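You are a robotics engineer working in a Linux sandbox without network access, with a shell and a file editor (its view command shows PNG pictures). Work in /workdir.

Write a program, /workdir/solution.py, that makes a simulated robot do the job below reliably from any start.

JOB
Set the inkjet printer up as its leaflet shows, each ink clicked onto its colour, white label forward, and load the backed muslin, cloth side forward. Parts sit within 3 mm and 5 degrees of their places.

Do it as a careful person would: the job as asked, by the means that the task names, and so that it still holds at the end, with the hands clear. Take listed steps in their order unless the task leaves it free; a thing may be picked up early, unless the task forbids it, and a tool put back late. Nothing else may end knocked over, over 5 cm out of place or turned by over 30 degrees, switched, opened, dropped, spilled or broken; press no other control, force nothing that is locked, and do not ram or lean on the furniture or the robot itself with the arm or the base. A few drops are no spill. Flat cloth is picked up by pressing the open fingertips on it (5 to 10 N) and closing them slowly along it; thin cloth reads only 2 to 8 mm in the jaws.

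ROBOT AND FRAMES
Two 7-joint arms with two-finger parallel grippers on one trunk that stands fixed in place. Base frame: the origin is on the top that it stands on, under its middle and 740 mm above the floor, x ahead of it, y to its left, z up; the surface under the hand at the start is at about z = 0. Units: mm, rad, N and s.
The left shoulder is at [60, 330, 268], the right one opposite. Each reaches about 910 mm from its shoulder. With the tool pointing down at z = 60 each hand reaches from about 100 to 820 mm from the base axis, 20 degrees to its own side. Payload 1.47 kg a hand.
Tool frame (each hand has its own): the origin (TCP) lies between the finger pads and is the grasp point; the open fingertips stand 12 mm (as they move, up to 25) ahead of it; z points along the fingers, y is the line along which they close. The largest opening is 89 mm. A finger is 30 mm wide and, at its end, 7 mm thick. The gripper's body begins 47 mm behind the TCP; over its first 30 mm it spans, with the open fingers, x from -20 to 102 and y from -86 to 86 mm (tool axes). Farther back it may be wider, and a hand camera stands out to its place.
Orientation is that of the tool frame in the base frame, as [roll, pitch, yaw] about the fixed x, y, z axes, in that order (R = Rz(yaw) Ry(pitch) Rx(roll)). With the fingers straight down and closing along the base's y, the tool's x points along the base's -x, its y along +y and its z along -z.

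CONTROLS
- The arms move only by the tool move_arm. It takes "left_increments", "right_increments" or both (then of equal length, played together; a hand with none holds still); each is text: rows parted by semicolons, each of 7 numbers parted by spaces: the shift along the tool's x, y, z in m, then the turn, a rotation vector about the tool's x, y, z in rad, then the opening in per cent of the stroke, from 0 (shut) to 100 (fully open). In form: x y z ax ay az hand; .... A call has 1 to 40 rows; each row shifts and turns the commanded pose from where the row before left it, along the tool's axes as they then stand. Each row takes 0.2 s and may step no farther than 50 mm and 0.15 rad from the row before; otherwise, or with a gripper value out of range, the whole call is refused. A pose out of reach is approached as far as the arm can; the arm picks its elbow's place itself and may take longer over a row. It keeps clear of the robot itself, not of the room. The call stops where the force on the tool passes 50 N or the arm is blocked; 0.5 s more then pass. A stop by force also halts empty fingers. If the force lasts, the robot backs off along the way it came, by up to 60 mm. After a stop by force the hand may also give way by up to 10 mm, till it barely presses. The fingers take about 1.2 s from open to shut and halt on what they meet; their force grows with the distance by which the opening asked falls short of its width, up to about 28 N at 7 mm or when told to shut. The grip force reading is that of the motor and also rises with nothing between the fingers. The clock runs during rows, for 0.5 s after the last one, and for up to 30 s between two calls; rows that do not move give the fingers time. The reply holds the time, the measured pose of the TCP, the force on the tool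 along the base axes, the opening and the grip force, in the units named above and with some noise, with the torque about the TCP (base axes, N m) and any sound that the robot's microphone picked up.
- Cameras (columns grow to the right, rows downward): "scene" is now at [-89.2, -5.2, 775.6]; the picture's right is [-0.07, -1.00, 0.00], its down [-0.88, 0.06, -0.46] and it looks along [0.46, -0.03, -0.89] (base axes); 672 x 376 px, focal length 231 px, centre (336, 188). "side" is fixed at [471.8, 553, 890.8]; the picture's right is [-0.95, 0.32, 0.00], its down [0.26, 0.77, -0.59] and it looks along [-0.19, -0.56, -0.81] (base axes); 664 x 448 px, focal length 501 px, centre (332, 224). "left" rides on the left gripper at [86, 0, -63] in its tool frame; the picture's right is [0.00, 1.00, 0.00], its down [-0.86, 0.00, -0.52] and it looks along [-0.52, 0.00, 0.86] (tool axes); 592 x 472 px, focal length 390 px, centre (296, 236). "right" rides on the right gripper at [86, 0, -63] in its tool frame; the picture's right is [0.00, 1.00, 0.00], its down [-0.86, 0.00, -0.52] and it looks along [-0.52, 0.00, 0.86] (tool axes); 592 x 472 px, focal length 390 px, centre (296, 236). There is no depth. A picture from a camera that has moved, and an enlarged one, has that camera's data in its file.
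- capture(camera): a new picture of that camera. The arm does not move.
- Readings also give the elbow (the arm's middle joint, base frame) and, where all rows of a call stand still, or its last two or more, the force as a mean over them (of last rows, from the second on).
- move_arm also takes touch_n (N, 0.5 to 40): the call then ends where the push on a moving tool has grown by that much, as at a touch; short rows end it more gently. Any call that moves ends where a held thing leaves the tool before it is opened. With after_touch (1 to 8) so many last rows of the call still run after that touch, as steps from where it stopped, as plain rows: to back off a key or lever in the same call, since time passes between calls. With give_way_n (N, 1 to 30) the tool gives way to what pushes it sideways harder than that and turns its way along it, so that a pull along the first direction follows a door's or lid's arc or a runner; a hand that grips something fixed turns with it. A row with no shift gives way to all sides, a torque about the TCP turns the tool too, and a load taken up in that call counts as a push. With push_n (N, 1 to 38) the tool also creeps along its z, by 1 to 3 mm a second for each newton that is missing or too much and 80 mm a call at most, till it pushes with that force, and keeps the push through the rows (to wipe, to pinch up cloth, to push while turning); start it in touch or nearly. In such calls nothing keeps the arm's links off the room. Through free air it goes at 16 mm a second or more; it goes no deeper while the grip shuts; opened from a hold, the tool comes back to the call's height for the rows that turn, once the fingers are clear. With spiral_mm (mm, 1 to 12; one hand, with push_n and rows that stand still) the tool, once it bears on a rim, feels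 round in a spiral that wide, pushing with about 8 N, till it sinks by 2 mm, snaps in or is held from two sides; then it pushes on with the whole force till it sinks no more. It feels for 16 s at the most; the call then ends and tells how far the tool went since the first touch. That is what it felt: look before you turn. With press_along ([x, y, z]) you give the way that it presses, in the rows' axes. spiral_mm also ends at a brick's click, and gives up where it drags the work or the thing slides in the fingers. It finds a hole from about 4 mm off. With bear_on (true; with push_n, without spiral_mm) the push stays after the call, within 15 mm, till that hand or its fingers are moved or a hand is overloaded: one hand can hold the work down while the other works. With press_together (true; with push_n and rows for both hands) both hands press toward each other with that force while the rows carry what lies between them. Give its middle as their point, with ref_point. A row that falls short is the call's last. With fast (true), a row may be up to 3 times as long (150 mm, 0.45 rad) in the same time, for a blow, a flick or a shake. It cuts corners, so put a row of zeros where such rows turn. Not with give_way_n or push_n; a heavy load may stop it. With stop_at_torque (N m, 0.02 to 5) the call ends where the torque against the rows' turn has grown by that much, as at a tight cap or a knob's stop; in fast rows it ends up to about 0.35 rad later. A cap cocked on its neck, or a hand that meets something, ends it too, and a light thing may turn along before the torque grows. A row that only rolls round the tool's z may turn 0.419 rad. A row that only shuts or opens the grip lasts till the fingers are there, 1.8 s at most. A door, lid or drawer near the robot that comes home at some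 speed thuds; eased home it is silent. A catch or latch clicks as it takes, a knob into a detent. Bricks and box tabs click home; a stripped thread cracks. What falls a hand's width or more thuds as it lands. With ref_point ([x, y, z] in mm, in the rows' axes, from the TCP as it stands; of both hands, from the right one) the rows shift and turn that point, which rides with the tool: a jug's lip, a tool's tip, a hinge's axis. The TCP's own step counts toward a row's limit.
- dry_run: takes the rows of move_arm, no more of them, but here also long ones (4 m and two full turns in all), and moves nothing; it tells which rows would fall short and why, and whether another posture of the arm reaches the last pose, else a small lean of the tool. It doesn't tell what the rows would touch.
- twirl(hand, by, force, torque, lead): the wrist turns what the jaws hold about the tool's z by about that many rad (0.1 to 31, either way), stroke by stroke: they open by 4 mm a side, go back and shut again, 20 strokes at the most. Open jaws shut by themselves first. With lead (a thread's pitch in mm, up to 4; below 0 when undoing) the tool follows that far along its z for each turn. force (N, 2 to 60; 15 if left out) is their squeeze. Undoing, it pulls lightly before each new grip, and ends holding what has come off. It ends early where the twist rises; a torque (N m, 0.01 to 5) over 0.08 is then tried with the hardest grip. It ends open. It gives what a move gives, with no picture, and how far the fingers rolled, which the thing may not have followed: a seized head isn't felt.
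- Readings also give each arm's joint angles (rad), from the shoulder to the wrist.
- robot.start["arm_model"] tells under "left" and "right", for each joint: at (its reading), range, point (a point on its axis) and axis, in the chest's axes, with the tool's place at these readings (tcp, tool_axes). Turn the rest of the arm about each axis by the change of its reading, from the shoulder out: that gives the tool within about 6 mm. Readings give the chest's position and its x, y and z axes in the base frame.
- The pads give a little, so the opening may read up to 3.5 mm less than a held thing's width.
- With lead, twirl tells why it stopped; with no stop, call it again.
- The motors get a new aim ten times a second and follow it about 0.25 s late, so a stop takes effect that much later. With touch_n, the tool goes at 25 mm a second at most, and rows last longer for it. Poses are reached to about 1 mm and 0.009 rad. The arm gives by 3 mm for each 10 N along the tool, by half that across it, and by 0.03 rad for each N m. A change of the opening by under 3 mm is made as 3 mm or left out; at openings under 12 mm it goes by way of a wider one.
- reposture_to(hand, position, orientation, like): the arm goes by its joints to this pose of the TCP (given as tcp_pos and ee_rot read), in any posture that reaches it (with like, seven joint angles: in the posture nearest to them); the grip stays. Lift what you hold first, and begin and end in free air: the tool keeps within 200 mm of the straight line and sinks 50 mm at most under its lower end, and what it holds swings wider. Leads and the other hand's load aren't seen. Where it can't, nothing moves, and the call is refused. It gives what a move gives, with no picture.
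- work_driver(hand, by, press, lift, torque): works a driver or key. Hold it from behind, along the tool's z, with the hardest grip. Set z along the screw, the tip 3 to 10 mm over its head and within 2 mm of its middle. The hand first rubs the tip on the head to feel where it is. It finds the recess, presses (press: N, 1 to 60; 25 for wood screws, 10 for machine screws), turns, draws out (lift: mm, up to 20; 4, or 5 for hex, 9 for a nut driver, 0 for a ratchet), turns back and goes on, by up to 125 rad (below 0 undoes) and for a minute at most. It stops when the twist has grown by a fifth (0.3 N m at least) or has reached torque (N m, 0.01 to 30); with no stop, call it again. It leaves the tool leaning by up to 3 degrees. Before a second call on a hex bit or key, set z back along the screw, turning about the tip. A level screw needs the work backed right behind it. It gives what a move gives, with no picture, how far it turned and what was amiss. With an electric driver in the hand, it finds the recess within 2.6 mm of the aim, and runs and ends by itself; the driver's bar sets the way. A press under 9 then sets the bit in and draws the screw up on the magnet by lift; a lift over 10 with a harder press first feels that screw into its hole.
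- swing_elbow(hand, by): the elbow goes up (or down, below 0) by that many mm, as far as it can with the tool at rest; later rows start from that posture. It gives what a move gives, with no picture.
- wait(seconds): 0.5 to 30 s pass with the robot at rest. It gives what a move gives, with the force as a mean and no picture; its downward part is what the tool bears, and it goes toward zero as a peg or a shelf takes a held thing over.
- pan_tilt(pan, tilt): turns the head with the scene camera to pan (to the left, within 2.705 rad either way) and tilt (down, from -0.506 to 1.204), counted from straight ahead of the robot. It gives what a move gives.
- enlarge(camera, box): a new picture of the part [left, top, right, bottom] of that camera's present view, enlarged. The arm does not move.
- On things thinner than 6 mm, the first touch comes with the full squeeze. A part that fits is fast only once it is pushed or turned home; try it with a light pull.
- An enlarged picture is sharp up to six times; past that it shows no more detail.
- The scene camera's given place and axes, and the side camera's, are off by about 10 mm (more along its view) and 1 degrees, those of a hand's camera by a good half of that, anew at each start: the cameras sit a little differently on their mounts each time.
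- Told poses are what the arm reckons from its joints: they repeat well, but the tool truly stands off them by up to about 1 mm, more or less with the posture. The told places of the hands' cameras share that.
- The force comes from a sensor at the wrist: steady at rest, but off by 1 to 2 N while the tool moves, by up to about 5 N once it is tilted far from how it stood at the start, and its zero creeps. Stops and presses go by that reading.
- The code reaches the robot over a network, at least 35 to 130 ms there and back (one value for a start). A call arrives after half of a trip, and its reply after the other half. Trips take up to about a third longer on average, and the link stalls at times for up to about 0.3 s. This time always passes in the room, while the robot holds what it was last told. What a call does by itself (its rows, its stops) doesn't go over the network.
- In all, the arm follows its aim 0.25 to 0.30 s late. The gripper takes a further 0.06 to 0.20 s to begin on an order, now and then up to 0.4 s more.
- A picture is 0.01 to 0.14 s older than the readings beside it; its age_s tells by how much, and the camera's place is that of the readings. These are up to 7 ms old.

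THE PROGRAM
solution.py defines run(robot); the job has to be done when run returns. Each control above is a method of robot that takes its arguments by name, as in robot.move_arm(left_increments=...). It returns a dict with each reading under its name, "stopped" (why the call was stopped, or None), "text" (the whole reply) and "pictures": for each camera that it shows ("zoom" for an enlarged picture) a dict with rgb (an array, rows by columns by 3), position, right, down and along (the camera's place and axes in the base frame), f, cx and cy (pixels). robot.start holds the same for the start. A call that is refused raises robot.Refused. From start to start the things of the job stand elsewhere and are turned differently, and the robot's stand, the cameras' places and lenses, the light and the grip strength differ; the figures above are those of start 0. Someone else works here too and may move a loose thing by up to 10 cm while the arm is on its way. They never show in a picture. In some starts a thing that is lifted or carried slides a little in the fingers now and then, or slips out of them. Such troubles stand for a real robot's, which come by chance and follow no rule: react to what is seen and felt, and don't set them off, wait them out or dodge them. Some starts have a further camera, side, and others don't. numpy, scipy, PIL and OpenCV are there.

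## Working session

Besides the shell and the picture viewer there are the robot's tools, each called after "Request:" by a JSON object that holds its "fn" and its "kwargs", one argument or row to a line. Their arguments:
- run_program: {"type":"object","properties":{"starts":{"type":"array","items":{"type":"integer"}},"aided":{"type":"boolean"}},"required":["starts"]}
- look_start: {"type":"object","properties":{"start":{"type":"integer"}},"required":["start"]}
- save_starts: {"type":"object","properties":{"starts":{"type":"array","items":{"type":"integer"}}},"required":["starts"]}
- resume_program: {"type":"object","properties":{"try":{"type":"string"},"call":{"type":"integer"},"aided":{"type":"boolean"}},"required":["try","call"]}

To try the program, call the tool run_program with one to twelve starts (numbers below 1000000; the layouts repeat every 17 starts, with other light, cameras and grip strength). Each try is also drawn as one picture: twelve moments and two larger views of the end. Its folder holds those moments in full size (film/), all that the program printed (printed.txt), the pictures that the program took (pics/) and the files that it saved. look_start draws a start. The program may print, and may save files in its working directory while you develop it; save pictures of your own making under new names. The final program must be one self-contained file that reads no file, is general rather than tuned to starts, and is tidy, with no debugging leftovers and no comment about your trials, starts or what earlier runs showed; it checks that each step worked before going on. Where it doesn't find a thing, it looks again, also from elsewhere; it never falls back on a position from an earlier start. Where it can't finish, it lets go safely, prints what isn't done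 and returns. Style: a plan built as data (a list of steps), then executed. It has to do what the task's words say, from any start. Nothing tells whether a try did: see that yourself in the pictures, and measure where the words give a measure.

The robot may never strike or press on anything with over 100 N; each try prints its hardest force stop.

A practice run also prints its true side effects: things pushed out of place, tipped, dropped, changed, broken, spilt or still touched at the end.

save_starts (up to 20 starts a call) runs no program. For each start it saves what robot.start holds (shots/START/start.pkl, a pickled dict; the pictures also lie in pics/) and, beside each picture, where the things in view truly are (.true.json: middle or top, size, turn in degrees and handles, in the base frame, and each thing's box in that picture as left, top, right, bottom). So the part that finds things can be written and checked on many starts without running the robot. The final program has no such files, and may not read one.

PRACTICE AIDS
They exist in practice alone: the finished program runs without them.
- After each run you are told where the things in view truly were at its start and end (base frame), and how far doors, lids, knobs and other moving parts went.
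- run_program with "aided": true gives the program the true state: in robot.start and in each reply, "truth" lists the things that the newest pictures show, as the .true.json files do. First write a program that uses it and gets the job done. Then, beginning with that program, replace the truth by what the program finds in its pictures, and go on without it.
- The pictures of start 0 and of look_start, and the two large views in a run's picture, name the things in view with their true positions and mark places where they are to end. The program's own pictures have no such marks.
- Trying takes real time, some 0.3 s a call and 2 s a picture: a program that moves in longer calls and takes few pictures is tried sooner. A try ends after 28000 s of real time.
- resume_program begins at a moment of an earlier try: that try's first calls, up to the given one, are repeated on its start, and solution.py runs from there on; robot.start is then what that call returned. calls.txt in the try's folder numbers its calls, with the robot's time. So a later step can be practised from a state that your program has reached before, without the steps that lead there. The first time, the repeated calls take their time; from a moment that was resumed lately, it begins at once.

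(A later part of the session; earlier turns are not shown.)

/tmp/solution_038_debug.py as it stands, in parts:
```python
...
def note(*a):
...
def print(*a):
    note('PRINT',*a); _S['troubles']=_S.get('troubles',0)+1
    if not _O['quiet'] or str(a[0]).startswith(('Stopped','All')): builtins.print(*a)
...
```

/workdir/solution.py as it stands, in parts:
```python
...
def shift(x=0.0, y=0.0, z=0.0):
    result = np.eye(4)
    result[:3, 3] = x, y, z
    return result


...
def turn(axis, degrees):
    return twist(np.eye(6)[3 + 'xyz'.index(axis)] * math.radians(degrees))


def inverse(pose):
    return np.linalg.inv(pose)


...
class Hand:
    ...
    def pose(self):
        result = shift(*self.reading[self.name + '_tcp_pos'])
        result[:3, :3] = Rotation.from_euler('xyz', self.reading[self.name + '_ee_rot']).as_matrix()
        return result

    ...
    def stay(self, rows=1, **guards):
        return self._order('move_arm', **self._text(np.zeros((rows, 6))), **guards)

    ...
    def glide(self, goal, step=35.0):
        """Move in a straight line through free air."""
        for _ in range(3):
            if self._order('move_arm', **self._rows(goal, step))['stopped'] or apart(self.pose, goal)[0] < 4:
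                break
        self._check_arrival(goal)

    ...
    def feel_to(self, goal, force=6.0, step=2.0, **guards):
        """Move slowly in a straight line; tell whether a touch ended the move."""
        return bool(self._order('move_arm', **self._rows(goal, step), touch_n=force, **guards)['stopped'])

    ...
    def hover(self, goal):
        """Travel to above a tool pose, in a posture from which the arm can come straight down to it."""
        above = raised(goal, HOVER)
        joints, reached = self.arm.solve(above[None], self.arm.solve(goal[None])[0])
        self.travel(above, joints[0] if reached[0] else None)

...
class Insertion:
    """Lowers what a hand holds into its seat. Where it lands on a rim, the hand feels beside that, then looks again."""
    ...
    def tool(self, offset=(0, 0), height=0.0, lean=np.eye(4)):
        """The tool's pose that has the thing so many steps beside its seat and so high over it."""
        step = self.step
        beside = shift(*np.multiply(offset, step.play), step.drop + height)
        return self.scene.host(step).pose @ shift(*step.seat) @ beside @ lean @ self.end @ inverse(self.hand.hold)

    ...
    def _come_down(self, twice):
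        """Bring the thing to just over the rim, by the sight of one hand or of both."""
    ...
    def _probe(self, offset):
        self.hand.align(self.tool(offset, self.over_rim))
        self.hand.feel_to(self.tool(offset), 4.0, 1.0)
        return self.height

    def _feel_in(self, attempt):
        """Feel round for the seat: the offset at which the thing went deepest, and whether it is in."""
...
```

View /workdir/start0/pics/000_side.png

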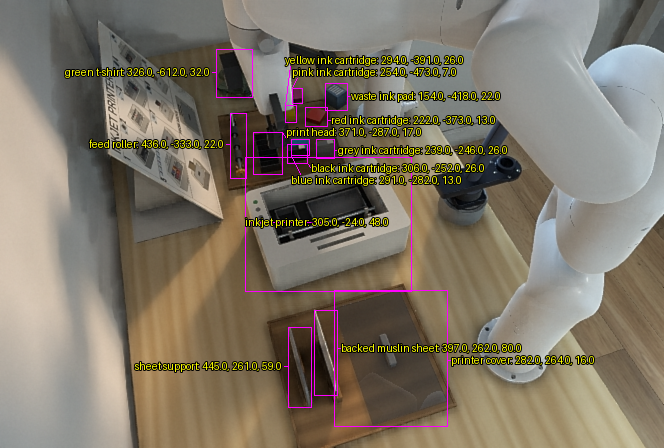

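```bash
cd /workdir && for d in runs/03[0-7]_start*; do [ -f $d/log.txt ] || continue; grep -B2 "advance muslin" $d/log.txt | grep -A2 inspected | grep -v STATE | grep -v "^--" | cut -c1-130 | awk -v d=$d '/advance/ && $7<20 {print d, prev, "|", $7,$8,$9} {prev=$0}'; done | head -50; grep -h "inspected muslin" runs/037_start*/log.txt | head; cat src/p6_hand.py | sed -n 95,319p
```

```text
runs/031_start31 1209 1822s inspected muslin sheet (245.0,-76.2,125.1|158/1) 0.90 ~backed[ 0.01 -0.22 1.14] | 1.86 1.14 1.10
runs/034_start36 1177 1709s inspected muslin sheet (387.6,-19.1,123.9|-85/1) 0.88 ~backed[ 0.62 0.92 -0.08] | 2.53 -0.08 1.02
runs/034_start38 1478 2281s inspected muslin sheet (402.2,-36.5,124.3|-88/1) 0.88 ~backed[-0.81 1.52 0.27] | 0.80 0.27 0.51
runs/034_start40 1160 1762s inspected muslin sheet (324.0,-173.5,123.9|-85/1) 0.85 ~backed[ 1.02 -0.51 -0.08] | 3.25 -0.08 1.15
runs/034_start42 1340 2033s inspected muslin sheet (337.2,112.7,124.0|-89/4) 0.87 ~backed[ 0.16 -0.34 0.04] | 4.26 0.04 3.55
runs/034_start42 1396 2109s inspected muslin sheet (335.3,113.6,125.4|-90/1) 0.77 ~backed[0.26 0.65 1.4 ] | 2.37 1.40 1.00
runs/034_start43 1227 1811s inspected muslin sheet (309.8,213.7,123.9|11/3) 0.86 ~backed[-0.23 -0.32 -0.11] | 2.57 -0.11 3.47
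runs/034_start43 1282 1888s inspected muslin sheet (309.5,218.3,125.0|12/2) 0.85 ~backed[ 0.54 -1.72 1.01] | 1.53 1.01 1.57
runs/034_start44 1389 2096s inspected muslin sheet (251.9,-31.5,124.1|165/1) 0.90 ~backed[0.9 0.51 0.15] | 2.48 0.15 0.80
runs/034_start45 1807 2567s inspected muslin sheet (292.7,25.3,125.7|-93/1) 0.86 ~backed[1.65 1.27 1.66] | 2.52 1.66 0.89
runs/034_start46 1213 1779s inspected muslin sheet (360.8,-26.2,123.7|-93/1) 0.95 ~backed[ 2.81 -0.22 -0.28] | 3.74 -0.28 1.06
runs/034_start49 1393 2007s inspected muslin sheet (357.8,-40.9,124.1|-93/1) 0.89 ~backed[-0.24 1.09 0.07] | 1.19 0.07 1.34
runs/037_start35 1269 1857s inspected muslin sheet (346.5,165.7,126.3|-90/1) 0.84 ~backed[0.48 0.73 2.3 ] | 2.88 2.30 0.59
187 305s inspected muslin sheet (399.3,263.1,80.0|-91/1) 0.89 ~backed[ 2.34 1.11 -0. ]
191 302s inspected muslin sheet (400.9,467.8,79.8|-82/1) 0.93 ~backed[ 1.89 -1.22 -0.16]
175 276s inspected muslin sheet (393.3,471.0,80.1|-90/2) 0.95 ~backed[1.26 0.95 0.13]
1269 1857s inspected muslin sheet (346.5,165.7,126.3|-90/1) 0.84 ~backed[0.48 0.73 2.3 ]
268 386s inspected muslin sheet (392.0,470.5,81.5|-91/1) 0.85 ~backed[-0.03 0.46 1.55]
184 305s inspected muslin sheet (390.0,356.2,80.0|-96/1) 0.92 ~backed[-1.05 0.16 0.03]
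208 325s inspected muslin sheet (393.0,218.5,80.2|-90/2) 0.93 ~backed[ 0.97 -1.51 0.19]
197 329s inspected muslin sheet (394.5,268.7,79.8|-90/2) 0.93 ~backed[ 2.48 -1.31 -0.2 ]
186 303s inspected muslin sheet (394.2,269.7,80.3|-90/2) 0.93 ~backed[ 2.18 -0.25 0.27]
185 301s inspected muslin sheet (399.8,262.4,80.4|-91/1) 0.91 ~backed[2.77 0.43 0.43]
        self.held.inspected, self.held = False, None
        self.open_to(self.grip.opening(RELEASE))
        self.stay(2)

    def _through(self, poses):
        """The rows that lead through the poses."""
        moves = [untwist(inverse(before) @ pose) for before, pose in zip([self.pose, *poses], poses)]
        return self._text(np.array(moves) / [1000, 1000, 1000, 1, 1, 1])

    def _rows(self, goal, step):
        """The rows of a straight line, about a step long each."""
        motion = untwist(inverse(self.pose) @ goal)
        count = max(1, math.ceil(np.linalg.norm(motion[:3]) / step), math.ceil(np.linalg.norm(motion[3:]) / 0.1))
        return self._through([self.pose @ twist(share * motion) for share in np.linspace(0, 1, min(count, 40) + 1)[1:]])

    def _text(self, rows):
        share = 100 * min(self.opening / FULL_GAP, 1)
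        return {self.name + '_increments': ';'.join(' '.join(f'{v:.6f}' for v in (*row, share)) for row in rows)}

    def stay(self, rows=1, **guards):
        return self._order('move_arm', **self._text(np.zeros((rows, 6))), **guards)

    def open_to(self, gap):
        if abs(gap - self.opening) > 0.1:
            self.opening = gap
            self.stay()

    def glide(self, goal, step=35.0):
        """Move in a straight line through free air."""
        for _ in range(3):
            if self._order('move_arm', **self._rows(goal, step))['stopped'] or apart(self.pose, goal)[0] < 4:
                break
        self._check_arrival(goal)

    def rise(self):
        self.glide(shift(z=HOVER) @ self.pose if self.held else raised(self.pose, HOVER), 15.0)

    def align(self, goal):
        """Go to a pose nearby, and correct what the arm leaves of the way."""
        for _ in range(4):
            distance, angle = apart(self.pose, goal)
            if distance > 0.25 or angle > 0.12:
                self.glide(goal, 15.0)

    def feel_to(self, goal, force=6.0, step=2.0, **guards):
        """Move slowly in a straight line; tell whether a touch ended the move."""
        return bool(self._order('move_arm', **self._rows(goal, step), touch_n=force, **guards)['stopped'])

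    def can_follow(self, rows):
        return 'would fall short: row' not in self.robot.dry_run(**rows)['text']

    def can_glide(self, goal):
        return self.can_follow(self._rows(goal, 35.0))

    def can_reach(self, goal):
        """Whether the robot itself knows a posture for a pose."""
        return 'no clear posture reaches the last pose' not in self.robot.dry_run(**self._through([goal]))['text']

    def _check_arrival(self, goal):
        distance, angle = apart(self.pose, goal)
        if distance > 6 or angle > 3:
            raise OutOfReach(f'the {self.name} hand fell short: {self.reading["stopped"]}')

    def _swing(self, begin, end):
        """Go from posture to posture, in parts where the tool would stray far from a straight line."""
        poses = self.arm.tool_poses(np.linspace(begin, end, 9))
        places = poses[:, :3, 3]
        strays = np.linalg.norm(places - np.linspace(places[0], places[-1], 9), axis=1).max()
        if strays > 140 or places[:, 2].min() < places[[0, -1], 2].min() - 30:
            self._swing(begin, (begin + end) / 2)
            self._swing((begin + end) / 2, end)
        elif np.abs(end - begin).max() > 0.003:
            try:
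                self._order('reposture_to', hand=self.name, position=places[-1].tolist(), like=end.tolist(),
                            orientation=Rotation.from_matrix(poses[-1, :3, :3]).as_euler('xyz').tolist())
            except OutOfReach:
                note('refused swing', begin.round(2).tolist(), end.round(2).tolist(), places[0], places[-1])
                if not self.can_follow(self._through(poses[1:])):
                    raise
                poses = self.arm.tool_poses(np.linspace(begin, end, int(np.abs(end - begin).sum() / 0.08) + 2))
                for first in range(1, len(poses), 40):
                    self._order('move_arm', **self._through(poses[first:first + 40]))
                    self._check_arrival(poses[first:first + 40][-1])
            self._check_arrival(poses[-1])

    def _ladder(self, joints, obstacles):
        """The posture, and those straight above it that can be reached without coming nearer to anything."""
        heights = np.arange(0, 281, 20)
        poses = np.array([shift(z=z) for z in heights]) @ self.arm.tool_poses(joints[None])
        postures, reached = self.arm.solve(poses, np.tile(joints, (len(poses), 1)))
        postures[0] = joints
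        room = self.room(postures, self.gap, obstacles, self._load())
        smooth = np.abs(np.diff(postures, axis=0, prepend=postures[:1])).max(1) < 0.6
        usable = np.logical_and.accumulate(reached & smooth & (room >= min(room[0], 10) - 2))
        return [(heights[k], poses[k], postures[k], room[k]) for k in (0, 2, 5, 9, 14) if usable[k] or k == 0]

    def _route(self, begin, end, wanted):
        """The lowest way between two postures with the wanted room: the rungs above them that a swing can join."""
        obstacles = self.surroundings()
        pairs = itertools.product(self._ladder(begin, obstacles), self._ladder(end, obstacles))
        pairs = sorted(pairs, key=lambda pair: (sum(min(pair[0][3], pair[1][3]) < least for least in (SWING_ROOM, 10)),
                                                pair[0][0] + pair[1][0]))
        for first, last in pairs:
            postures = np.linspace(first[2], last[2], int(np.abs(last[2] - first[2]).max() / 0.05) + 3)
            if self.room(postures, self.gap, obstacles, self._load()).min() >= min(wanted, first[3], last[3]) - 1:
                return first, last
        return None

    def _way(self, joints):
        """The legs of a clear way to a posture, by high postures if need be: each a route and its last posture."""
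        here, there = (self._high_posture(self.arm.outward(posture)) for posture in (self.joints, joints))
        ahead = self._high_posture(0)
        detours = [], [ahead], [here], [there], [here, there], [here, ahead]
        for wanted, detour in itertools.product((SWING_ROOM, 10), detours):
            stops = [self.joints, *detour, joints]
            routes = list(itertools.takewhile(bool, (self._route(*leg, wanted) for leg in zip(stops, stops[1:]))))
            if len(routes) > len(detour):
                return zip(routes, stops[1:])
        raise OutOfReach(f'the {self.name} hand has no clear way')

    def travel(self, goal, joints=None):
        """Carry the hand to a pose, clear of all that is known."""
        if joints is None:
            (joints,), (reached,) = self.arm.solve(goal[None])
            if not reached:
                raise OutOfReach(f'the {self.name} hand cannot reach there')
        for (first, last), stop in self._way(joints):
            if first[0]:
                self.glide(first[1])
            self._swing(self.joints, last[2])
            self._order('wait', seconds=0.5)
            if last[0]:
                self.glide(self.arm.tool_poses(stop[None])[0])

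    def hover(self, goal):
        """Travel to above a tool pose, in a posture from which the arm can come straight down to it."""
        above = raised(goal, HOVER)
        joints, reached = self.arm.solve(above[None], self.arm.solve(goal[None])[0])
        self.travel(above, joints[0] if reached[0] else None)

    def costs(self, tools, grips, margin, obstacles):
        """How risky it is to come down to each tool pose with its grip; infinite where that cannot be done."""
        costs, kinds = np.full(len(tools), math.inf), np.array([(grip.width, grip.makeshift) for grip in grips])
        robot_body = self.arm.column + self.other.arm.shoulder + TRUNK
        for grip in {(grip.width, grip.makeshift): grip for grip in grips}.values():
            steep = tools[:, 2, 2] < (0.05 if grip.makeshift else -0.4)
            chosen = np.flatnonzero((kinds == (grip.width, grip.makeshift)).all(1) & steep)
            gripper = finger_boxes(grip.opening(margin)) + finger_boxes(grip.width) + palm_boxes(grip.opening(margin))
            chosen = chosen[gripper.at(tools[chosen]).clearance(obstacles, 2) > 1.2]
            if not len(chosen):
                continue
            poses = np.array([raised(tools[chosen], height) for height in (0, 4, 16, 30, 50, HOVER)])
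            room = gripper.at(poses).clearance(obstacles, 7)
            low, reached = self.arm.solve(poses[0])
            high, follows = self.arm.solve(poses[-1], low)
            usable = reached & follows & (room.min(0) > 1.2) & (np.abs(high - low).max(1) < 1)
            squeeze = np.maximum(0, 22 - gripper.at(poses).clearance(robot_body).min(0))
            for joints in (low, high):
                links, wrist = self.arm.link_boxes(joints), self.arm.link_boxes(joints, 2)
                gaps = [links.clearance(obstacles), links.clearance(TRUNK) - 14, wrist.clearance(self.arm.column)]
                squeeze = np.maximum(squeeze, 24 - np.min(gaps, 0))
            usable &= squeeze < 14
            cost = self.arm.strain(low) + self.arm.strain(high) + 0.5 * (7 - room[1:].min(0)) + 0.4 * squeeze
            cost += 3 * (1 + poses[0, :, 2, 2]) + MAKESHIFT_COST * grip.makeshift
            costs[chosen[usable]] = cost[usable]
        return costs

    def _high_posture(self, bearing):
        heading = turn('z', bearing * np.sign(self.arm.foot[1]))
        goal = shift(*self.arm.foot) @ heading @ shift(230, 0, 400) @ turn('z', 180) @ DOWN
        return self.arm.solve(goal[None])[0][0]

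    def park(self, bearings=(45, 30, 15, 0)):
        """Get out of the way if that can be done: high up, and turned as far outward as the room allows."""
        postures = np.array([self._high_posture(bearing) for bearing in bearings])
        clear = self.room(postures, FULL_GAP, self.surroundings()) >= SWING_ROOM
        for joints in (*postures[clear], postures[-1]):
            with contextlib.suppress(Trouble):
                if np.abs(joints - self.joints).max() > 0.2:
                    self.travel(self.arm.tool_poses(joints[None])[0], joints)
                return

    def draw_in(self):
        """Park without coming any farther out to the side than the hand already is."""
        self.park((max(self.arm.outward(self.joints), 15),))
        self.park((15,))

    def viewpoints(self, target, distance, tilts):
        """The clear places from which the camera looks at a point: tool poses, postures and their effort."""
        aims = [shift(*target) @ turn('z', yaw) @ turn('y', -tilt) @ turn('z', 90) @ turn('x', 180) @ shift(z=-distance)
                for yaw in range(0, 360, 15) for tilt in tilts]
        poses = np.array(aims) @ inverse(self.camera.seat)
        joints, reached = self.arm.solve(poses)
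        gap = self.gap if self.held else FULL_GAP
        clear = reached & (self.room(joints, gap, self.surroundings(), self._load()) >= SWING_ROOM)
        poses, joints = poses[clear], joints[clear]
        return poses, joints, self.arm.strain(joints) + 0.15 * np.abs(joints - self.joints).max(1, initial=0)

    def look(self, target, distance, tilts, merit, zoom=1.0):
        """Take a picture of a point from the clear viewpoint whose eye has most merit; None without one."""
        if not self.held and self.room(self.joints[None], FULL_GAP, self.surroundings())[0] > 5:
            self.open_to(FULL_GAP)
        for farther in (1, 1.25, 1.6):
            poses, joints, effort = self.viewpoints(target, distance * farther, tilts)
            merits = np.array([merit(frame[:3, 3]) for frame in poses @ self.camera.seat]) - effort
            for k in np.argsort(-merits)[:3]:
                try:
                    self.travel(poses[k], joints[k])
                except Trouble:
                    continue
                if not self.held:
                    self.open_to(FULL_GAP)
                return self.snap(zoom * farther if zoom > 1 else 1)
        return None

    def snap(self, zoom=1.0):
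        if zoom > 1:
            size = np.array(self.robot.start['pictures'][self.name]['rgb'].shape[1::-1])
            box = np.r_[size * (1 - 1 / zoom), size * (1 + 1 / zoom)] / 2
            data = self.robot.enlarge(camera=self.name, box=[int(v) for v in box])['pictures']['zoom']
        else:
            data = self.robot.capture(camera=self.name)['pictures'][self.name]
        palm = palm_boxes(self.gap)
        gripper = finger_boxes(self.gap).grown(0.8) + Boxes(palm.frames[:-1], palm.halves[:-1])
        return Picture(data, self.camera, gripper.at(self.pose) + self.other.boxes() + self.arm.column)
```

```bash
cd /workdir; cat src/p5_scene.py | sed -n 1,175p; grep -h -B8 "advance cover None [0-9]\.[0-9]" runs/038_start7[0-3]/log.txt | cut -c1-140
```

```text
# ---------------------------------------------------------------- the scene

WORKTOP = (-40, 560, -760, 680)
TABLE = Boxes.spanning((-500, 900, -1300, 1300, -50, 0), (700, 900, -1300, 1300, 0, 900))
TRUNK = Boxes.spanning((-48, 48, -48, 48, 0, 75), (-150, 35, -35, 35, 0, 145), (-160, -50, -45, 45, 0, 900))
UNEXPLORED = Boxes.spanning((140, 700, -900, 900, 0, 160), (520, 700, -900, 900, 0, 270))
UNEXPLORED_SIDE = Boxes.spanning((150, 900, -1300, -530, 0, 900), (-500, 900, -1300, -620, 0, 900))
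CRADLES = Boxes.spanning(*[(*centred(x, 0, 3.5, 9.5), -22, 8) for x in (-82, 82)])
RACK = Boxes.spanning((-60, 60, -9, 9, 0, 34))
OVER_TRAY = Boxes.spanning((-125, 125, -140, 140, 0, 160))
GONE, SEEN, CONFIRMED, CERTAIN = 0.33, 0.42, 0.5, 0.66


@dataclass(eq=False)
class Thing:
    """One thing: its pose (None while it is lost) and how much a close look has told about it."""
    name: str
    shape: Shape
    pose: np.ndarray = None
    last_place: np.ndarray = None
    inspected: bool = False
    oriented: bool = False
    clicked: bool = False
    fallen: bool = False
    seat: np.ndarray = None
    tint: np.ndarray = None

    @property
    def solid(self):
        return self.shape.solid.at(self.pose)

    @property
    def outline(self):
        """The shape with all the edges that can be counted on as the thing lies."""
        if self.shape is CARTRIDGE and self.oriented:
            return LABELLED_CARTRIDGE
        return FALLEN.get(self.shape, self.shape) if self.fallen else self.shape

    def carries(self, places):
        """Whether places lie over this thing."""
        return (np.abs(carry(inverse(self.pose), places)[..., :2]) < self.shape.corners.max(0)[:2]).all(-1)

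    def lose(self):
        self.last_place, self.pose, self.tint = self.pose[:3, 3], None, None
        self.inspected = self.oriented = self.clicked = False


def levelled(pose):
    """The pose, turned by the least that brings one of its axes upright."""
    axis = np.abs(pose[2, :3]).argmax()
    tilt = np.cross(pose[:3, axis] * np.sign(pose[2, axis]), [0, 0, 1])
    result = pose.copy()
    result[:3, :3] = cv2.Rodrigues(unit(tilt) * math.asin(np.linalg.norm(tilt)))[0] @ pose[:3, :3]
    return result


def around(place, reach):
    return (max(place[0] - reach, WORKTOP[0]), min(place[0] + reach, WORKTOP[1]),
            max(place[1] - reach, WORKTOP[2]), min(place[1] + reach, WORKTOP[3]))


class Scene:
    """What is known of the room and of the things in it."""

    def __init__(self, things):
        self.things, self.printer, self.trays = things, Thing('printer', PRINTER), []
        self.keep_out, self.fittings, self.shirt = UNEXPLORED, NOTHING, NOTHING

    @property
    def loose(self):
        return [thing for thing in self.things if thing.seat is None]

    def doubt_all(self):
        for thing in self.loose:
            thing.inspected = False

    def host(self, step):
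        return next(thing for thing in (self.printer, *self.things) if thing.shape is step.host)

    def seats(self, step):
        return [self.host(step).pose @ shift(*step.seat) @ end for end in step.ends]

    def rigid(self, without=()):
        """All that no thing can cut into."""
        return sum((thing.solid for thing in (self.printer, *self.things)
                    if thing.pose is not None and thing not in without), TRUNK)

    def bodies(self, without=()):
        """All that blocks a view."""
        return self.rigid(without) + self.shirt + self.fittings

    def known(self, without=()):
        """All that is known to fill space."""
        return sum((tray.solid for tray in self.trays), self.bodies(without) + self.keep_out + TABLE)

    def solids(self, without=()):
        """All that a hand has to keep clear of, with the space over the left tray while a tall thing is missing."""
        missing = any(thing.pose is None and not thing.fallen for thing in self.things if not thing.shape.rests)
        return self.known(without) + (OVER_TRAY.at(self.trays[-1].pose) if self.trays and missing else NOTHING)

    def floor(self, place):
        return TRAY_FLOOR * any(tray.carries(place) for tray in self.trays)

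    def refine(self, thing, guess, pictures, slack=0.6):
        """Fit a thing to the pictures, lying level unless they show it tipped: how well it fits, and the pose."""
        shape, bodies = thing.outline, self.bodies([thing])
        level = fit(shape, levelled(guess), pictures, bodies, reaches=(7, 5, 3, 1.5, 1))
        tipped = fit(shape, guess if apart(guess, level)[1] > 4 else level, pictures, bodies, TIPPED)
        scores = [agreement(shape, pose, pictures, bodies, slack) for pose in (level, tipped)]
        if scores[1] > scores[0] + 0.06:
            return scores[1], tipped
        level = levelled(level)
        hovers = level[2, 3] - shape.height(level) - self.floor(level[:3, 3])
        return scores[0], shift(z=-hovers * (abs(hovers) < 2.8)) @ level

    @staticmethod
    def _stood(shape, guess, pictures, bodies):
        """How well a tray or the printer fits the pictures near a guess, and its pose."""
        pose = fit(shape, guess, pictures, bodies, (8, 8, 0.1, 1e-4, 1e-4, 0.1), reaches=(3, 2, 1.5))
        return agreement(shape, pose, pictures, bodies, 1.0), upright(pose, 0)

    def _stands(self, shape, pictures, area, bodies, needed=SEEN):
        """The poses at which a tray or the printer may stand in an area, the likeliest first."""
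        found = []
        for outline, guess in EdgeMap(pictures, area, 3.0, bodies).search(shape, np.eye(4), 0, 5):
            score, pose = self._stood(shape, guess, pictures, bodies)
            for _ in range(2):
                rivals = [self._stood(shape, pose @ mistake, pictures, bodies) for mistake in shape.mistakes]
                score, pose = best_of([(score, pose), *rivals])
            if score > needed:
                found.append((score + 2 * outline, pose))
            note('stand', pose, score, outline)
        return [pose for _, pose in ranked(found)]

    def follow(self, stand, pictures):
        """Find a tray or the printer anew. If someone has moved it, so have they all that it carries."""
        riders = [thing for thing in self.things if thing.pose is not None and stand.carries(thing.pose[:3, 3])]
        bodies = self.rigid([stand, *riders]) + self.shirt
        stays = agreement(stand.shape, stand.pose, pictures, bodies, 1.0)
        note('stays', stand, stand.pose, stays)
        poses = self._stands(stand.shape, pictures, around(stand.pose[:3, 3], 300), bodies, max(SEEN, stays + 0.1))
        poses = [pose @ end for pose in poses for end in EITHER_END[:360 // stand.shape.period]
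                 if apart(pose @ end, stand.pose)[0] < 130 and apart(pose @ end, stand.pose)[1] < 40]
        if not poses or apart(poses[0], stand.pose)[0] < (3 if stand is self.printer else 10):
            return
        note('followed', stand, poses[0], stand.pose)
        motion, fixed = poses[0] @ inverse(stand.pose), stand.carries(self.fittings.frames[:, :3, 3])
        self.fittings.frames[fixed] = motion @ self.fittings.frames[fixed]
        for thing in (stand, *riders):
            thing.pose, thing.inspected = motion @ thing.pose, False

    def map_trays(self, pictures):
        """Find the trays. The wall and the leaflet are kept clear of by zones beside and behind the right one."""
        self.trays = []
        for pose in self._stands(TRAY, pictures, WORKTOP, self.bodies()):
            if all(apart(pose, other.pose)[0] > 200 for other in (self.printer, *self.trays)):
                self.trays.append(Thing('tray', TRAY, pose))
        self.trays = sorted(self.trays[:2], key=lambda tray: tray.pose[1, 3])
        if len(self.trays) < 2:
            return False
        x, y = self.trays[0].pose[:2, 3]
        wall = Boxes.spanning((150, 900, -1300, y - 430, 0, 900), (-500, 900, -1300, y - 390, 0, 250),
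                              (-500, 900, -1300, y - 520, 0, 900))
        leaflet = Boxes.spanning((0, 200, -280, 280, 0, 320)).at(shift(x + 135, y) @ turn('y', 30))
        self.keep_out = wall + leaflet
        return True

    def map_shirt(self, pictures):
        """Add the heap of cloth, which is greener than the worktop, as columns as high as the pictures allow."""
        grid = np.dstack(np.meshgrid(np.arange(*WORKTOP[:2], 12), np.arange(*WORKTOP[2:], 12)))
        tops, bodies, worktop = np.zeros(grid.shape[:2]), self.bodies(), {}
        for height in range(10, 120, 20):
            green = views = 0
987 1458s insert (-1, 0) 3.14 [-0.8 -0.2 3.4|0.3 0.0 179.9] [-0.2, 0.6, -1.5]
992 1464s insert (1, 0) 3.64 [0.8 0.7 3.9|0.4 -0.0 -179.9] [0.0, 0.5, -0.5]
997 1469s insert (0, -1) 2.24 [-1.1 -0.8 2.5|0.1 0.1 179.9] [-0.3, 1.8, -2.0]
1002 1475s insert (-1, -1) -0.06 [-1.0 -0.5 0.2|0.1 0.1 179.9] [-0.7, 2.9, -1.0]
1005 1479s STATE cover
1009 1484s view cover (305.3,-29.3,102.0|95/1) 0.90 o129
1012 1488s view cover (305.8,-29.1,101.6|95/0) 0.89 o130
1012 1488s inspected cover (305.8,-29.1,101.6|95/0) 0.89
1012 1488s advance cover None 0.21 1.11 0.42
--
1028 1542s host printer (298.8,161.0,-0.0|-91/0) 0.00 o129 [0.0 0.0 0.0|-0.0 0.0 0.0] 0
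1034 1552s host printer (299.0,161.2,-0.3|-91/0) 0.84 o130 [-0.1 0.2 -0.3|-0.0 -0.0 -0.0] 351
1034 1552s hold cover (282.6,161.3,171.0|89/0) 0.57 o131 o132 [0.1 -0.7 0.7|-0.0 0.1 -0.0]
1044 1567s insert (0, 0) 0.23 [-0.7 -0.3 0.5|-0.0 -0.1 -180.0] [0.1, -0.5, -1.8]
1047 1570s STATE cover
1051 1575s view cover (282.0,161.7,101.9|89/0) 0.90 o133
1054 1578s view cover (282.0,161.8,101.5|89/0) 0.87 o134
1054 1578s inspected cover (282.0,161.8,101.5|89/0) 0.87
1054 1578s advance cover None 0.55 1.02 0.06
--
1968 2697s hold cover (321.0,-36.8,170.2|93/0) 0.53 o206 o207 [1.0 -0.3 -1.1|0.0 -0.6 0.0]
1978 2712s insert (0, 0) 1.33 [0.5 -0.2 1.6|0.9 -0.0 179.8] [-0.3, -2.6, 0.3]
1983 2717s insert (-1, 0) 2.73 [-1.2 0.5 3.0|0.6 0.1 180.0] [-0.3, -2.0, 2.2]
1988 2723s insert (1, 0) -0.47 [0.4 0.3 -0.2|0.1 -0.0 179.9] [-0.4, -2.8, 0.7]
1991 2726s STATE cover
1995 2730s view cover (320.5,-41.2,101.8|92/0) 0.85 o208
1998 2735s view cover (320.5,-41.2,102.0|92/0) 0.91 o209
1998 2735s inspected cover (320.5,-41.2,102.0|92/0) 0.91
1998 2735s advance cover None 2.49 1.48 0.45
--
1220 1824s host printer (307.3,49.4,0.0|-14/0) 0.76 o149 [0.0 1.2 0.0|-0.0 0.0 -0.2] 38
1225 1832s host printer (306.8,48.3,0.2|-14/0) 0.81 o150 [-0.2 -1.2 0.2|0.0 0.0 -0.0] 280
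1225 1832s hold cover (303.6,32.7,170.8|-14/0) 0.58 o151 o152 [0.5 1.0 0.1|0.1 0.1 -0.0]
1235 1847s insert (0, 0) 0.32 [0.6 0.2 0.6|0.5 -0.0 -0.2] [0.0, 0.7, -1.0]
1238 1851s STATE cover
1244 1860s view cover (303.0,32.4,102.8|-14/0) 0.88 o153
1247 1864s view cover (302.6,31.9,102.0|-14/0) 0.86 o154
1247 1864s inspected cover (302.6,31.9,102.0|-14/0) 0.86
1247 1864s advance cover None 1.15 1.52 0.02
```

```bash
cd /workdir && sed -n 1,96p src/p6_hand.py; grep -h " insert " runs/03[4-8]_start*/log.txt | wc -l; for d in runs/03[0-8]_start*; do [ -f $d/log.txt ] && awk '/hold cover/{c=1} /STATE/{if(c&&s)print s; c=0; s=""} c&&/ insert /{s=s" "$6}' $d/log.txt; done | tr '\n' '|'; cat > /tmp/exp1.py <<'E'
def run(robot):
    def show(tag, r):
        print(tag, r['right_tcp_pos'], r['right_ee_rot'], 'F', r['right_contact_force'], 'T', r['right_torque'], 'gap', r['right_finger_gap'], r.get('stopped'))
    show('start', robot.start)
    show('wait', robot.wait(seconds=1))
    show('open', robot.move_arm(right_increments='0 0 0 0 0 0 30;0 0 0 0 0 0 30;0 0 0 0 0 0 30'))
    show('up', robot.move_arm(right_increments=';'.join(['0 0 -0.02 0 0 0 30'] * 5)))
    r = robot.capture(camera='scene')
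    print([t for t in r.get('truth', []) if 'cover' in t['name'] or 'inkjet' in t['name']])
E
cp /tmp/exp1.py solution.py
```

```text
# ---------------------------------------------------------------- hands

SWING_ROOM, HOVER = 25.0, 70.0
APPROACH, RELEASE = 8.0, 4.5
MAKESHIFT_COST = 10


class OutOfReach(Trouble):
    """An arm cannot make a move."""


def raised(tools, height):
    """Tool poses drawn up so far, as steeply as the fingers can go without leaving the faces of what they straddle."""
    across, ahead, result = tools[..., :3, 1], tools[..., :3, 2], tools.copy()
    result[..., :3, 3] += height * unit([0, 0, 1] - across * across[..., 2:] - ahead * np.abs(across[..., 2:]))
    return result


class Hand:
    """One arm with its gripper and camera, and what it holds."""

    def __init__(self, robot, name, scene):
        self.robot, self.name, self.scene = robot, name, scene
        self.arm = Arm(robot.start, name)
        self.reading = robot.start
        self.camera = Camera(inverse(self.pose) @ camera_frame(robot.start['pictures'][name]))
        self.opening = self.gap
        self.held = self.hold = self.grip = self.source = self.other = None

    @property
    def pose(self):
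        result = shift(*self.reading[self.name + '_tcp_pos'])
        result[:3, :3] = Rotation.from_euler('xyz', self.reading[self.name + '_ee_rot']).as_matrix()
        return result

    @property
    def joints(self):
        return np.array(self.reading[self.name + '_joint angles'])

    @property
    def gap(self):
        return self.reading[self.name + '_finger_gap']

    def boxes(self):
        gripper = (finger_boxes(self.gap) + palm_boxes(self.gap)).at(self.pose)
        links = self.arm.link_boxes(self.joints[None])
        return gripper + Boxes(links.frames[0], links.halves)

    def surroundings(self, without=()):
        return self.scene.solids([self.held, *without]) + self.other.boxes() + self.other.arm.column

    def room(self, joints, gap, obstacles, load=NOTHING):
        """The least clearance in each posture of the arm, its gripper with the space in its jaws, and a load."""
        jaws = Boxes.spanning((-15, 15, -gap / 2, gap / 2, -47, tip_reach(gap)))
        gripper = (finger_boxes(gap) + jaws + palm_boxes(gap) + load).at(self.arm.tool_poses(joints))
        return np.minimum.reduce([gripper.clearance(obstacles + self.arm.column),
                                  self.arm.link_boxes(joints).clearance(obstacles),
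                                  self.arm.link_boxes(joints, 2).clearance(self.arm.column)])

    def _load(self):
        return self.held.shape.solid.at(self.hold) if self.held else NOTHING

    def _order(self, control, **arguments):
        try:
            self.reading = getattr(self.robot, control)(**arguments)
        except self.robot.Refused as refusal:
            raise OutOfReach(f'the {self.name} arm refused a move: {refusal}') from None
        if self.held:
            self.held.pose = self.pose @ self.hold
            if not self.feels(self.grip):
                thing, self.held = self.held, None
                thing.lose()
                thing.fallen = True
                raise Trouble(f'the {thing.name} slipped out of the fingers')
        return self.reading

    def feels(self, grip):
        """Whether the shut fingers stand as far apart as this grip should hold them."""
        return max(grip.width - 4.5, 0.5 * grip.width) < self.gap < grip.entry.width + 4.5

    def take(self, thing, grip):
        """Shut the fingers on a thing, which centres it between them and squares it to their pads."""
        self.open_to(0)
        self.stay(2)
        if not self.feels(grip):
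            self.open_to(max(grip.entry.opening(APPROACH), self.gap + 6))
            return False
        askew = untwist(inverse(self.pose) @ thing.pose @ grip.entry.pose) * [1, 0, 1, 0, 1, 0]
        self.held, self.grip, self.source, self.hold = thing, grip, thing.pose, twist(askew) @ inverse(grip.pose)
        return True

    def let_go(self):
        self.held.inspected, self.held = False, None
        self.open_to(self.grip.opening(RELEASE))
1045
 -0.64| 4.32 5.12 5.22 4.92 4.12 4.23 4.03 2.73 -0.07| 0.59| 0.69| 1.95 1.35 5.25 4.85 5.55 0.23| 3.39 0.59| 3.49 -0.61| 2.95 -0.05| -0.41| -0.26| 2.51 -0.19| 1.96 2.56 1.46 4.76 0.16| 0.27| 0.57| 3.64 3.14 3.64 2.24 -0.06| 0.23| 5.38 4.98 5.18 5.08 5.08 3.38 4.28 4.18 3.58 4.08 3.78 3.98 3.68 4.08 4.17 4.07 4.17 3.87 3.97 4.07 4.07 3.87 4.07 4.07 4.07 3.57 3.57| 5.65 5.55 5.45 5.65 5.45 4.31 4.01 3.61 3.91 3.81 3.21 3.61 3.41 3.21 1.33 2.73 -0.47| 0.32| 0.55| 0.49| 0.23| -0.08| 3.71 2.71 2.81 3.01 2.41 2.18 3.38 2.38 2.48 1.78 2.18 2.68 3.08 2.48 1.71 3.31 2.51 2.11 1.61 3.41 0.61| 1.64 1.84 1.24 0.34|
```

Request:
{"fn": "resume_program", "kwargs": {
  "try": "039_start82",
  "call": 1032,
  "aided": true
}}

```text
start 82: the program ran to its end; ended at 1616 s after 4 calls; force stops 1, the hardest at 50 N; side effects: sheet support is still touched; picture: runs/040_start82/film.png
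truly, at the start (base frame, mm): inkjet printer middle [269.0, -14.0, 48.0], turned 159.0 degrees; feed roller middle [443.0, -324.0, 22.0], turned -91.0 degrees; waste ink pad middle [372.0, -393.0, 28.0], turned -91.0 degrees; print head middle [374.0, -283.0, 17.0], turned -91.0 degrees; printer cover middle [277.0, 270.0, 16.0], turned -90.0 degrees; sheet support middle [440.0, 270.0, 59.0], turned -90.0 degrees; backed muslin sheet middle [392.0, 270.0, 80.0], turned -90.0 degrees; black ink cartridge middle [308.0, -251.0, 26.0], turned -91.0 degrees; grey ink cartridge middle [155.0, -411.0, 7.0], turned -176.0 degrees; blue ink cartridge middle [307.0, -289.0, 13.0], turned 79.0 degrees; pink ink cartridge middle [234.0, -345.0, 13.0], turned 63.0 degrees; yellow ink cartridge middle [242.0, -267.0, 13.0], turned 98.0 degrees; red ink cartridge middle [263.0, -521.0, 7.0], turned 107.0 degrees; printer leaflet middle [620.0, -349.0, 133.0], turned -90.0 degrees; ink tank board middle [338.0, -322.0, 15.0], turned -91.0 degrees; green t-shirt middle [326.0, -612.0, 32.0], its own corners (two of the hem, then the upper outer ends) [[331.0, -691.0, 1.0], [322.0, -619.0, 1.0], [424.0, -562.0, 1.0], [249.0, -667.0, 1.0]], the middle of its top edge [348.0, -528.0, 5.0], 20% lying open
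truly, at the end (base frame, mm): inkjet printer middle [269.0, -14.0, 48.0], turned 159.0 degrees; feed roller middle [262.0, -35.0, 66.0], turned 159.0 degrees; waste ink pad middle [215.0, 46.0, 56.0], turned 159.0 degrees; print head middle [314.0, 7.0, 48.0], turned 159.0 degrees; printer cover middle [276.0, 4.0, 102.0], turned 159.0 degrees; sheet support middle [238.0, -92.0, 121.0], turned -21.0 degrees; backed muslin sheet middle [392.0, 270.0, 80.0], turned -90.0 degrees; black ink cartridge middle [356.0, -10.0, 62.0], turned 159.0 degrees; grey ink cartridge middle [339.0, -3.0, 62.0], turned 159.0 degrees; blue ink cartridge middle [323.0, 3.0, 62.0], turned 159.0 degrees; pink ink cartridge middle [306.0, 10.0, 62.0], turned 159.0 degrees; yellow ink cartridge middle [289.0, 17.0, 62.0], turned 159.0 degrees; red ink cartridge middle [272.0, 23.0, 62.0], turned 159.0 degrees; ink tank board middle [338.0, -322.0, 15.0], turned -91.0 degrees; printer leaflet middle [620.0, -349.0, 133.0], turned -90.0 degrees; printer cover board middle [335.0, 270.0, 17.0], turned -90.0 degrees
start [223.2, -492.7, 399.9] [-3.142, 0.002, -0.785] F [0.8, 1.2, 0.4] T [-0.17, 0.11, 0.0] gap 88.8 None
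wait [223.2, -492.7, 399.9] [-3.142, 0.002, -0.785] F [0.7, 1.0, 0.5] T [-0.16, 0.11, 0.0] gap 88.8 None
open [223.2, -492.7, 399.8] [-3.142, 0.002, -0.785] F [0.7, 1.0, 0.4] T [-0.15, 0.1, 0.0] gap 27.4 None
up [222.9, -492.2, 500.0] [-3.14, 0.0, -0.785] F [0.5, 0.7, 0.4] T [-0.11, 0.08, 0.0] gap 27.4 None
[{'name': 'inkjet printer', 'centre': [269.0, -14.0, 48.0], 'size': [290.0, 195.0, 95.0], 'yaw': 159.0, 'tilt': 0, 'foot_top_z': [0.0, 95.0]}, {'name': 'printer cover', 'centre': [276.0, 4.0, 102.0], 'size': [227.0, 137.0, 19.0], 'yaw': 159.0, 'tilt': 2, 'foot_top_z': [90.0, 114.0]}, {'name': 'printer cover board', 'centre': [335.0, 270.0, 17.0], 'size': [250.0, 280.0, 34.0], 'yaw': -90.0, 'tilt': 0, 'foot_top_z': [0.0, 34.0]}]
```

```bash
cd /workdir && cp /tmp/solution_tidy1.py solution.py
```

```text
(no output)
```

```bash
cd /workdir && cat dev/stub.py; cat > dev/exp_cover.py <<'E'
def _truth(ins):
    r=ins.hand.robot.capture(camera='scene'); T={t['name']:t for t in r['truth']}; T={**_S['truth'],**T}
    p,c=T['inkjet printer'],T['printer cover']
    return f"true {(inverse(shift(*p['centre'][:2],0)@turn('z',p['yaw']))@[*c['centre'],1])[:3].round(1)-[0,-17,100]} tilt {c['tilt']}"
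def _where(ins): return (inverse(ins.scene.printer.pose)@ins.hand.pose)[:3,3]-(inverse(ins.scene.printer.pose)@ins.tool())[:3,3]
def _carry_out(ins):
    hand=ins.hand; hand.hover(ins.tool()); ins._come_down(twice=True); F=lambda:hand.reading[hand.name+'_contact_force']; Tq=lambda:hand.reading[hand.name+'_torque']
    best,is_in=ins._feel_in(1); note('X base',best,is_in,_where(ins),_truth(ins)); hand.glide(ins.tool(best,ins.over_rim),5.0)
    for variant in 'BS':
        for mm in [(0,0),(0,2.2),(0,-2.2),(2.4,0),(-2,2)]:
            offset=np.add(best,np.divide(mm,0.5)); h0=ins._probe(offset); note('X',variant,mm,'h0',h0,F(),Tq(),_truth(ins)); t0=_S['t']
            if variant=='S':
                r=hand.stay(2,push_n=6,spiral_mm=3); note('X   spiral',_where(ins),F(),_S['t']-t0,_truth(ins),str(r['stopped'])[:200])
            else:
                start=hand.pose; out=[]
                for axis in (1,0):
                    for sign in (1,-1):
                        touched=hand.feel_to(shift(*sign*4*ins.scene.printer.pose[:3,axis])@start,5.0,0.5); out.append(f"{'xy'[axis]}{sign:+d}:{int(touched)} {_where(ins).round(1)} {np.round(F(),1)}")
                    hand.glide(start,2.0)
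                note('X   sides',*out,_S['t']-t0,_truth(ins))
            hand.glide(shift(z=ins.over_rim+1)@hand.pose,5.0)
    raise KeyboardInterrupt
Insertion.carry_out=_carry_out
E
cp dev/stub.py solution.py; echo "exec(compile(open('/workdir/dev/exp_cover.py').read(),'exp','exec'))" >> solution.py; echo "dict(cpu=1500,troubles=5,only=[6])" > dev/opts.txt
```

```text
import glob
for f in sorted(glob.glob('/workdir/src/p*.py'))+['/workdir/dev/debug.py']: exec(compile(open(f).read(),f,'exec'))
```

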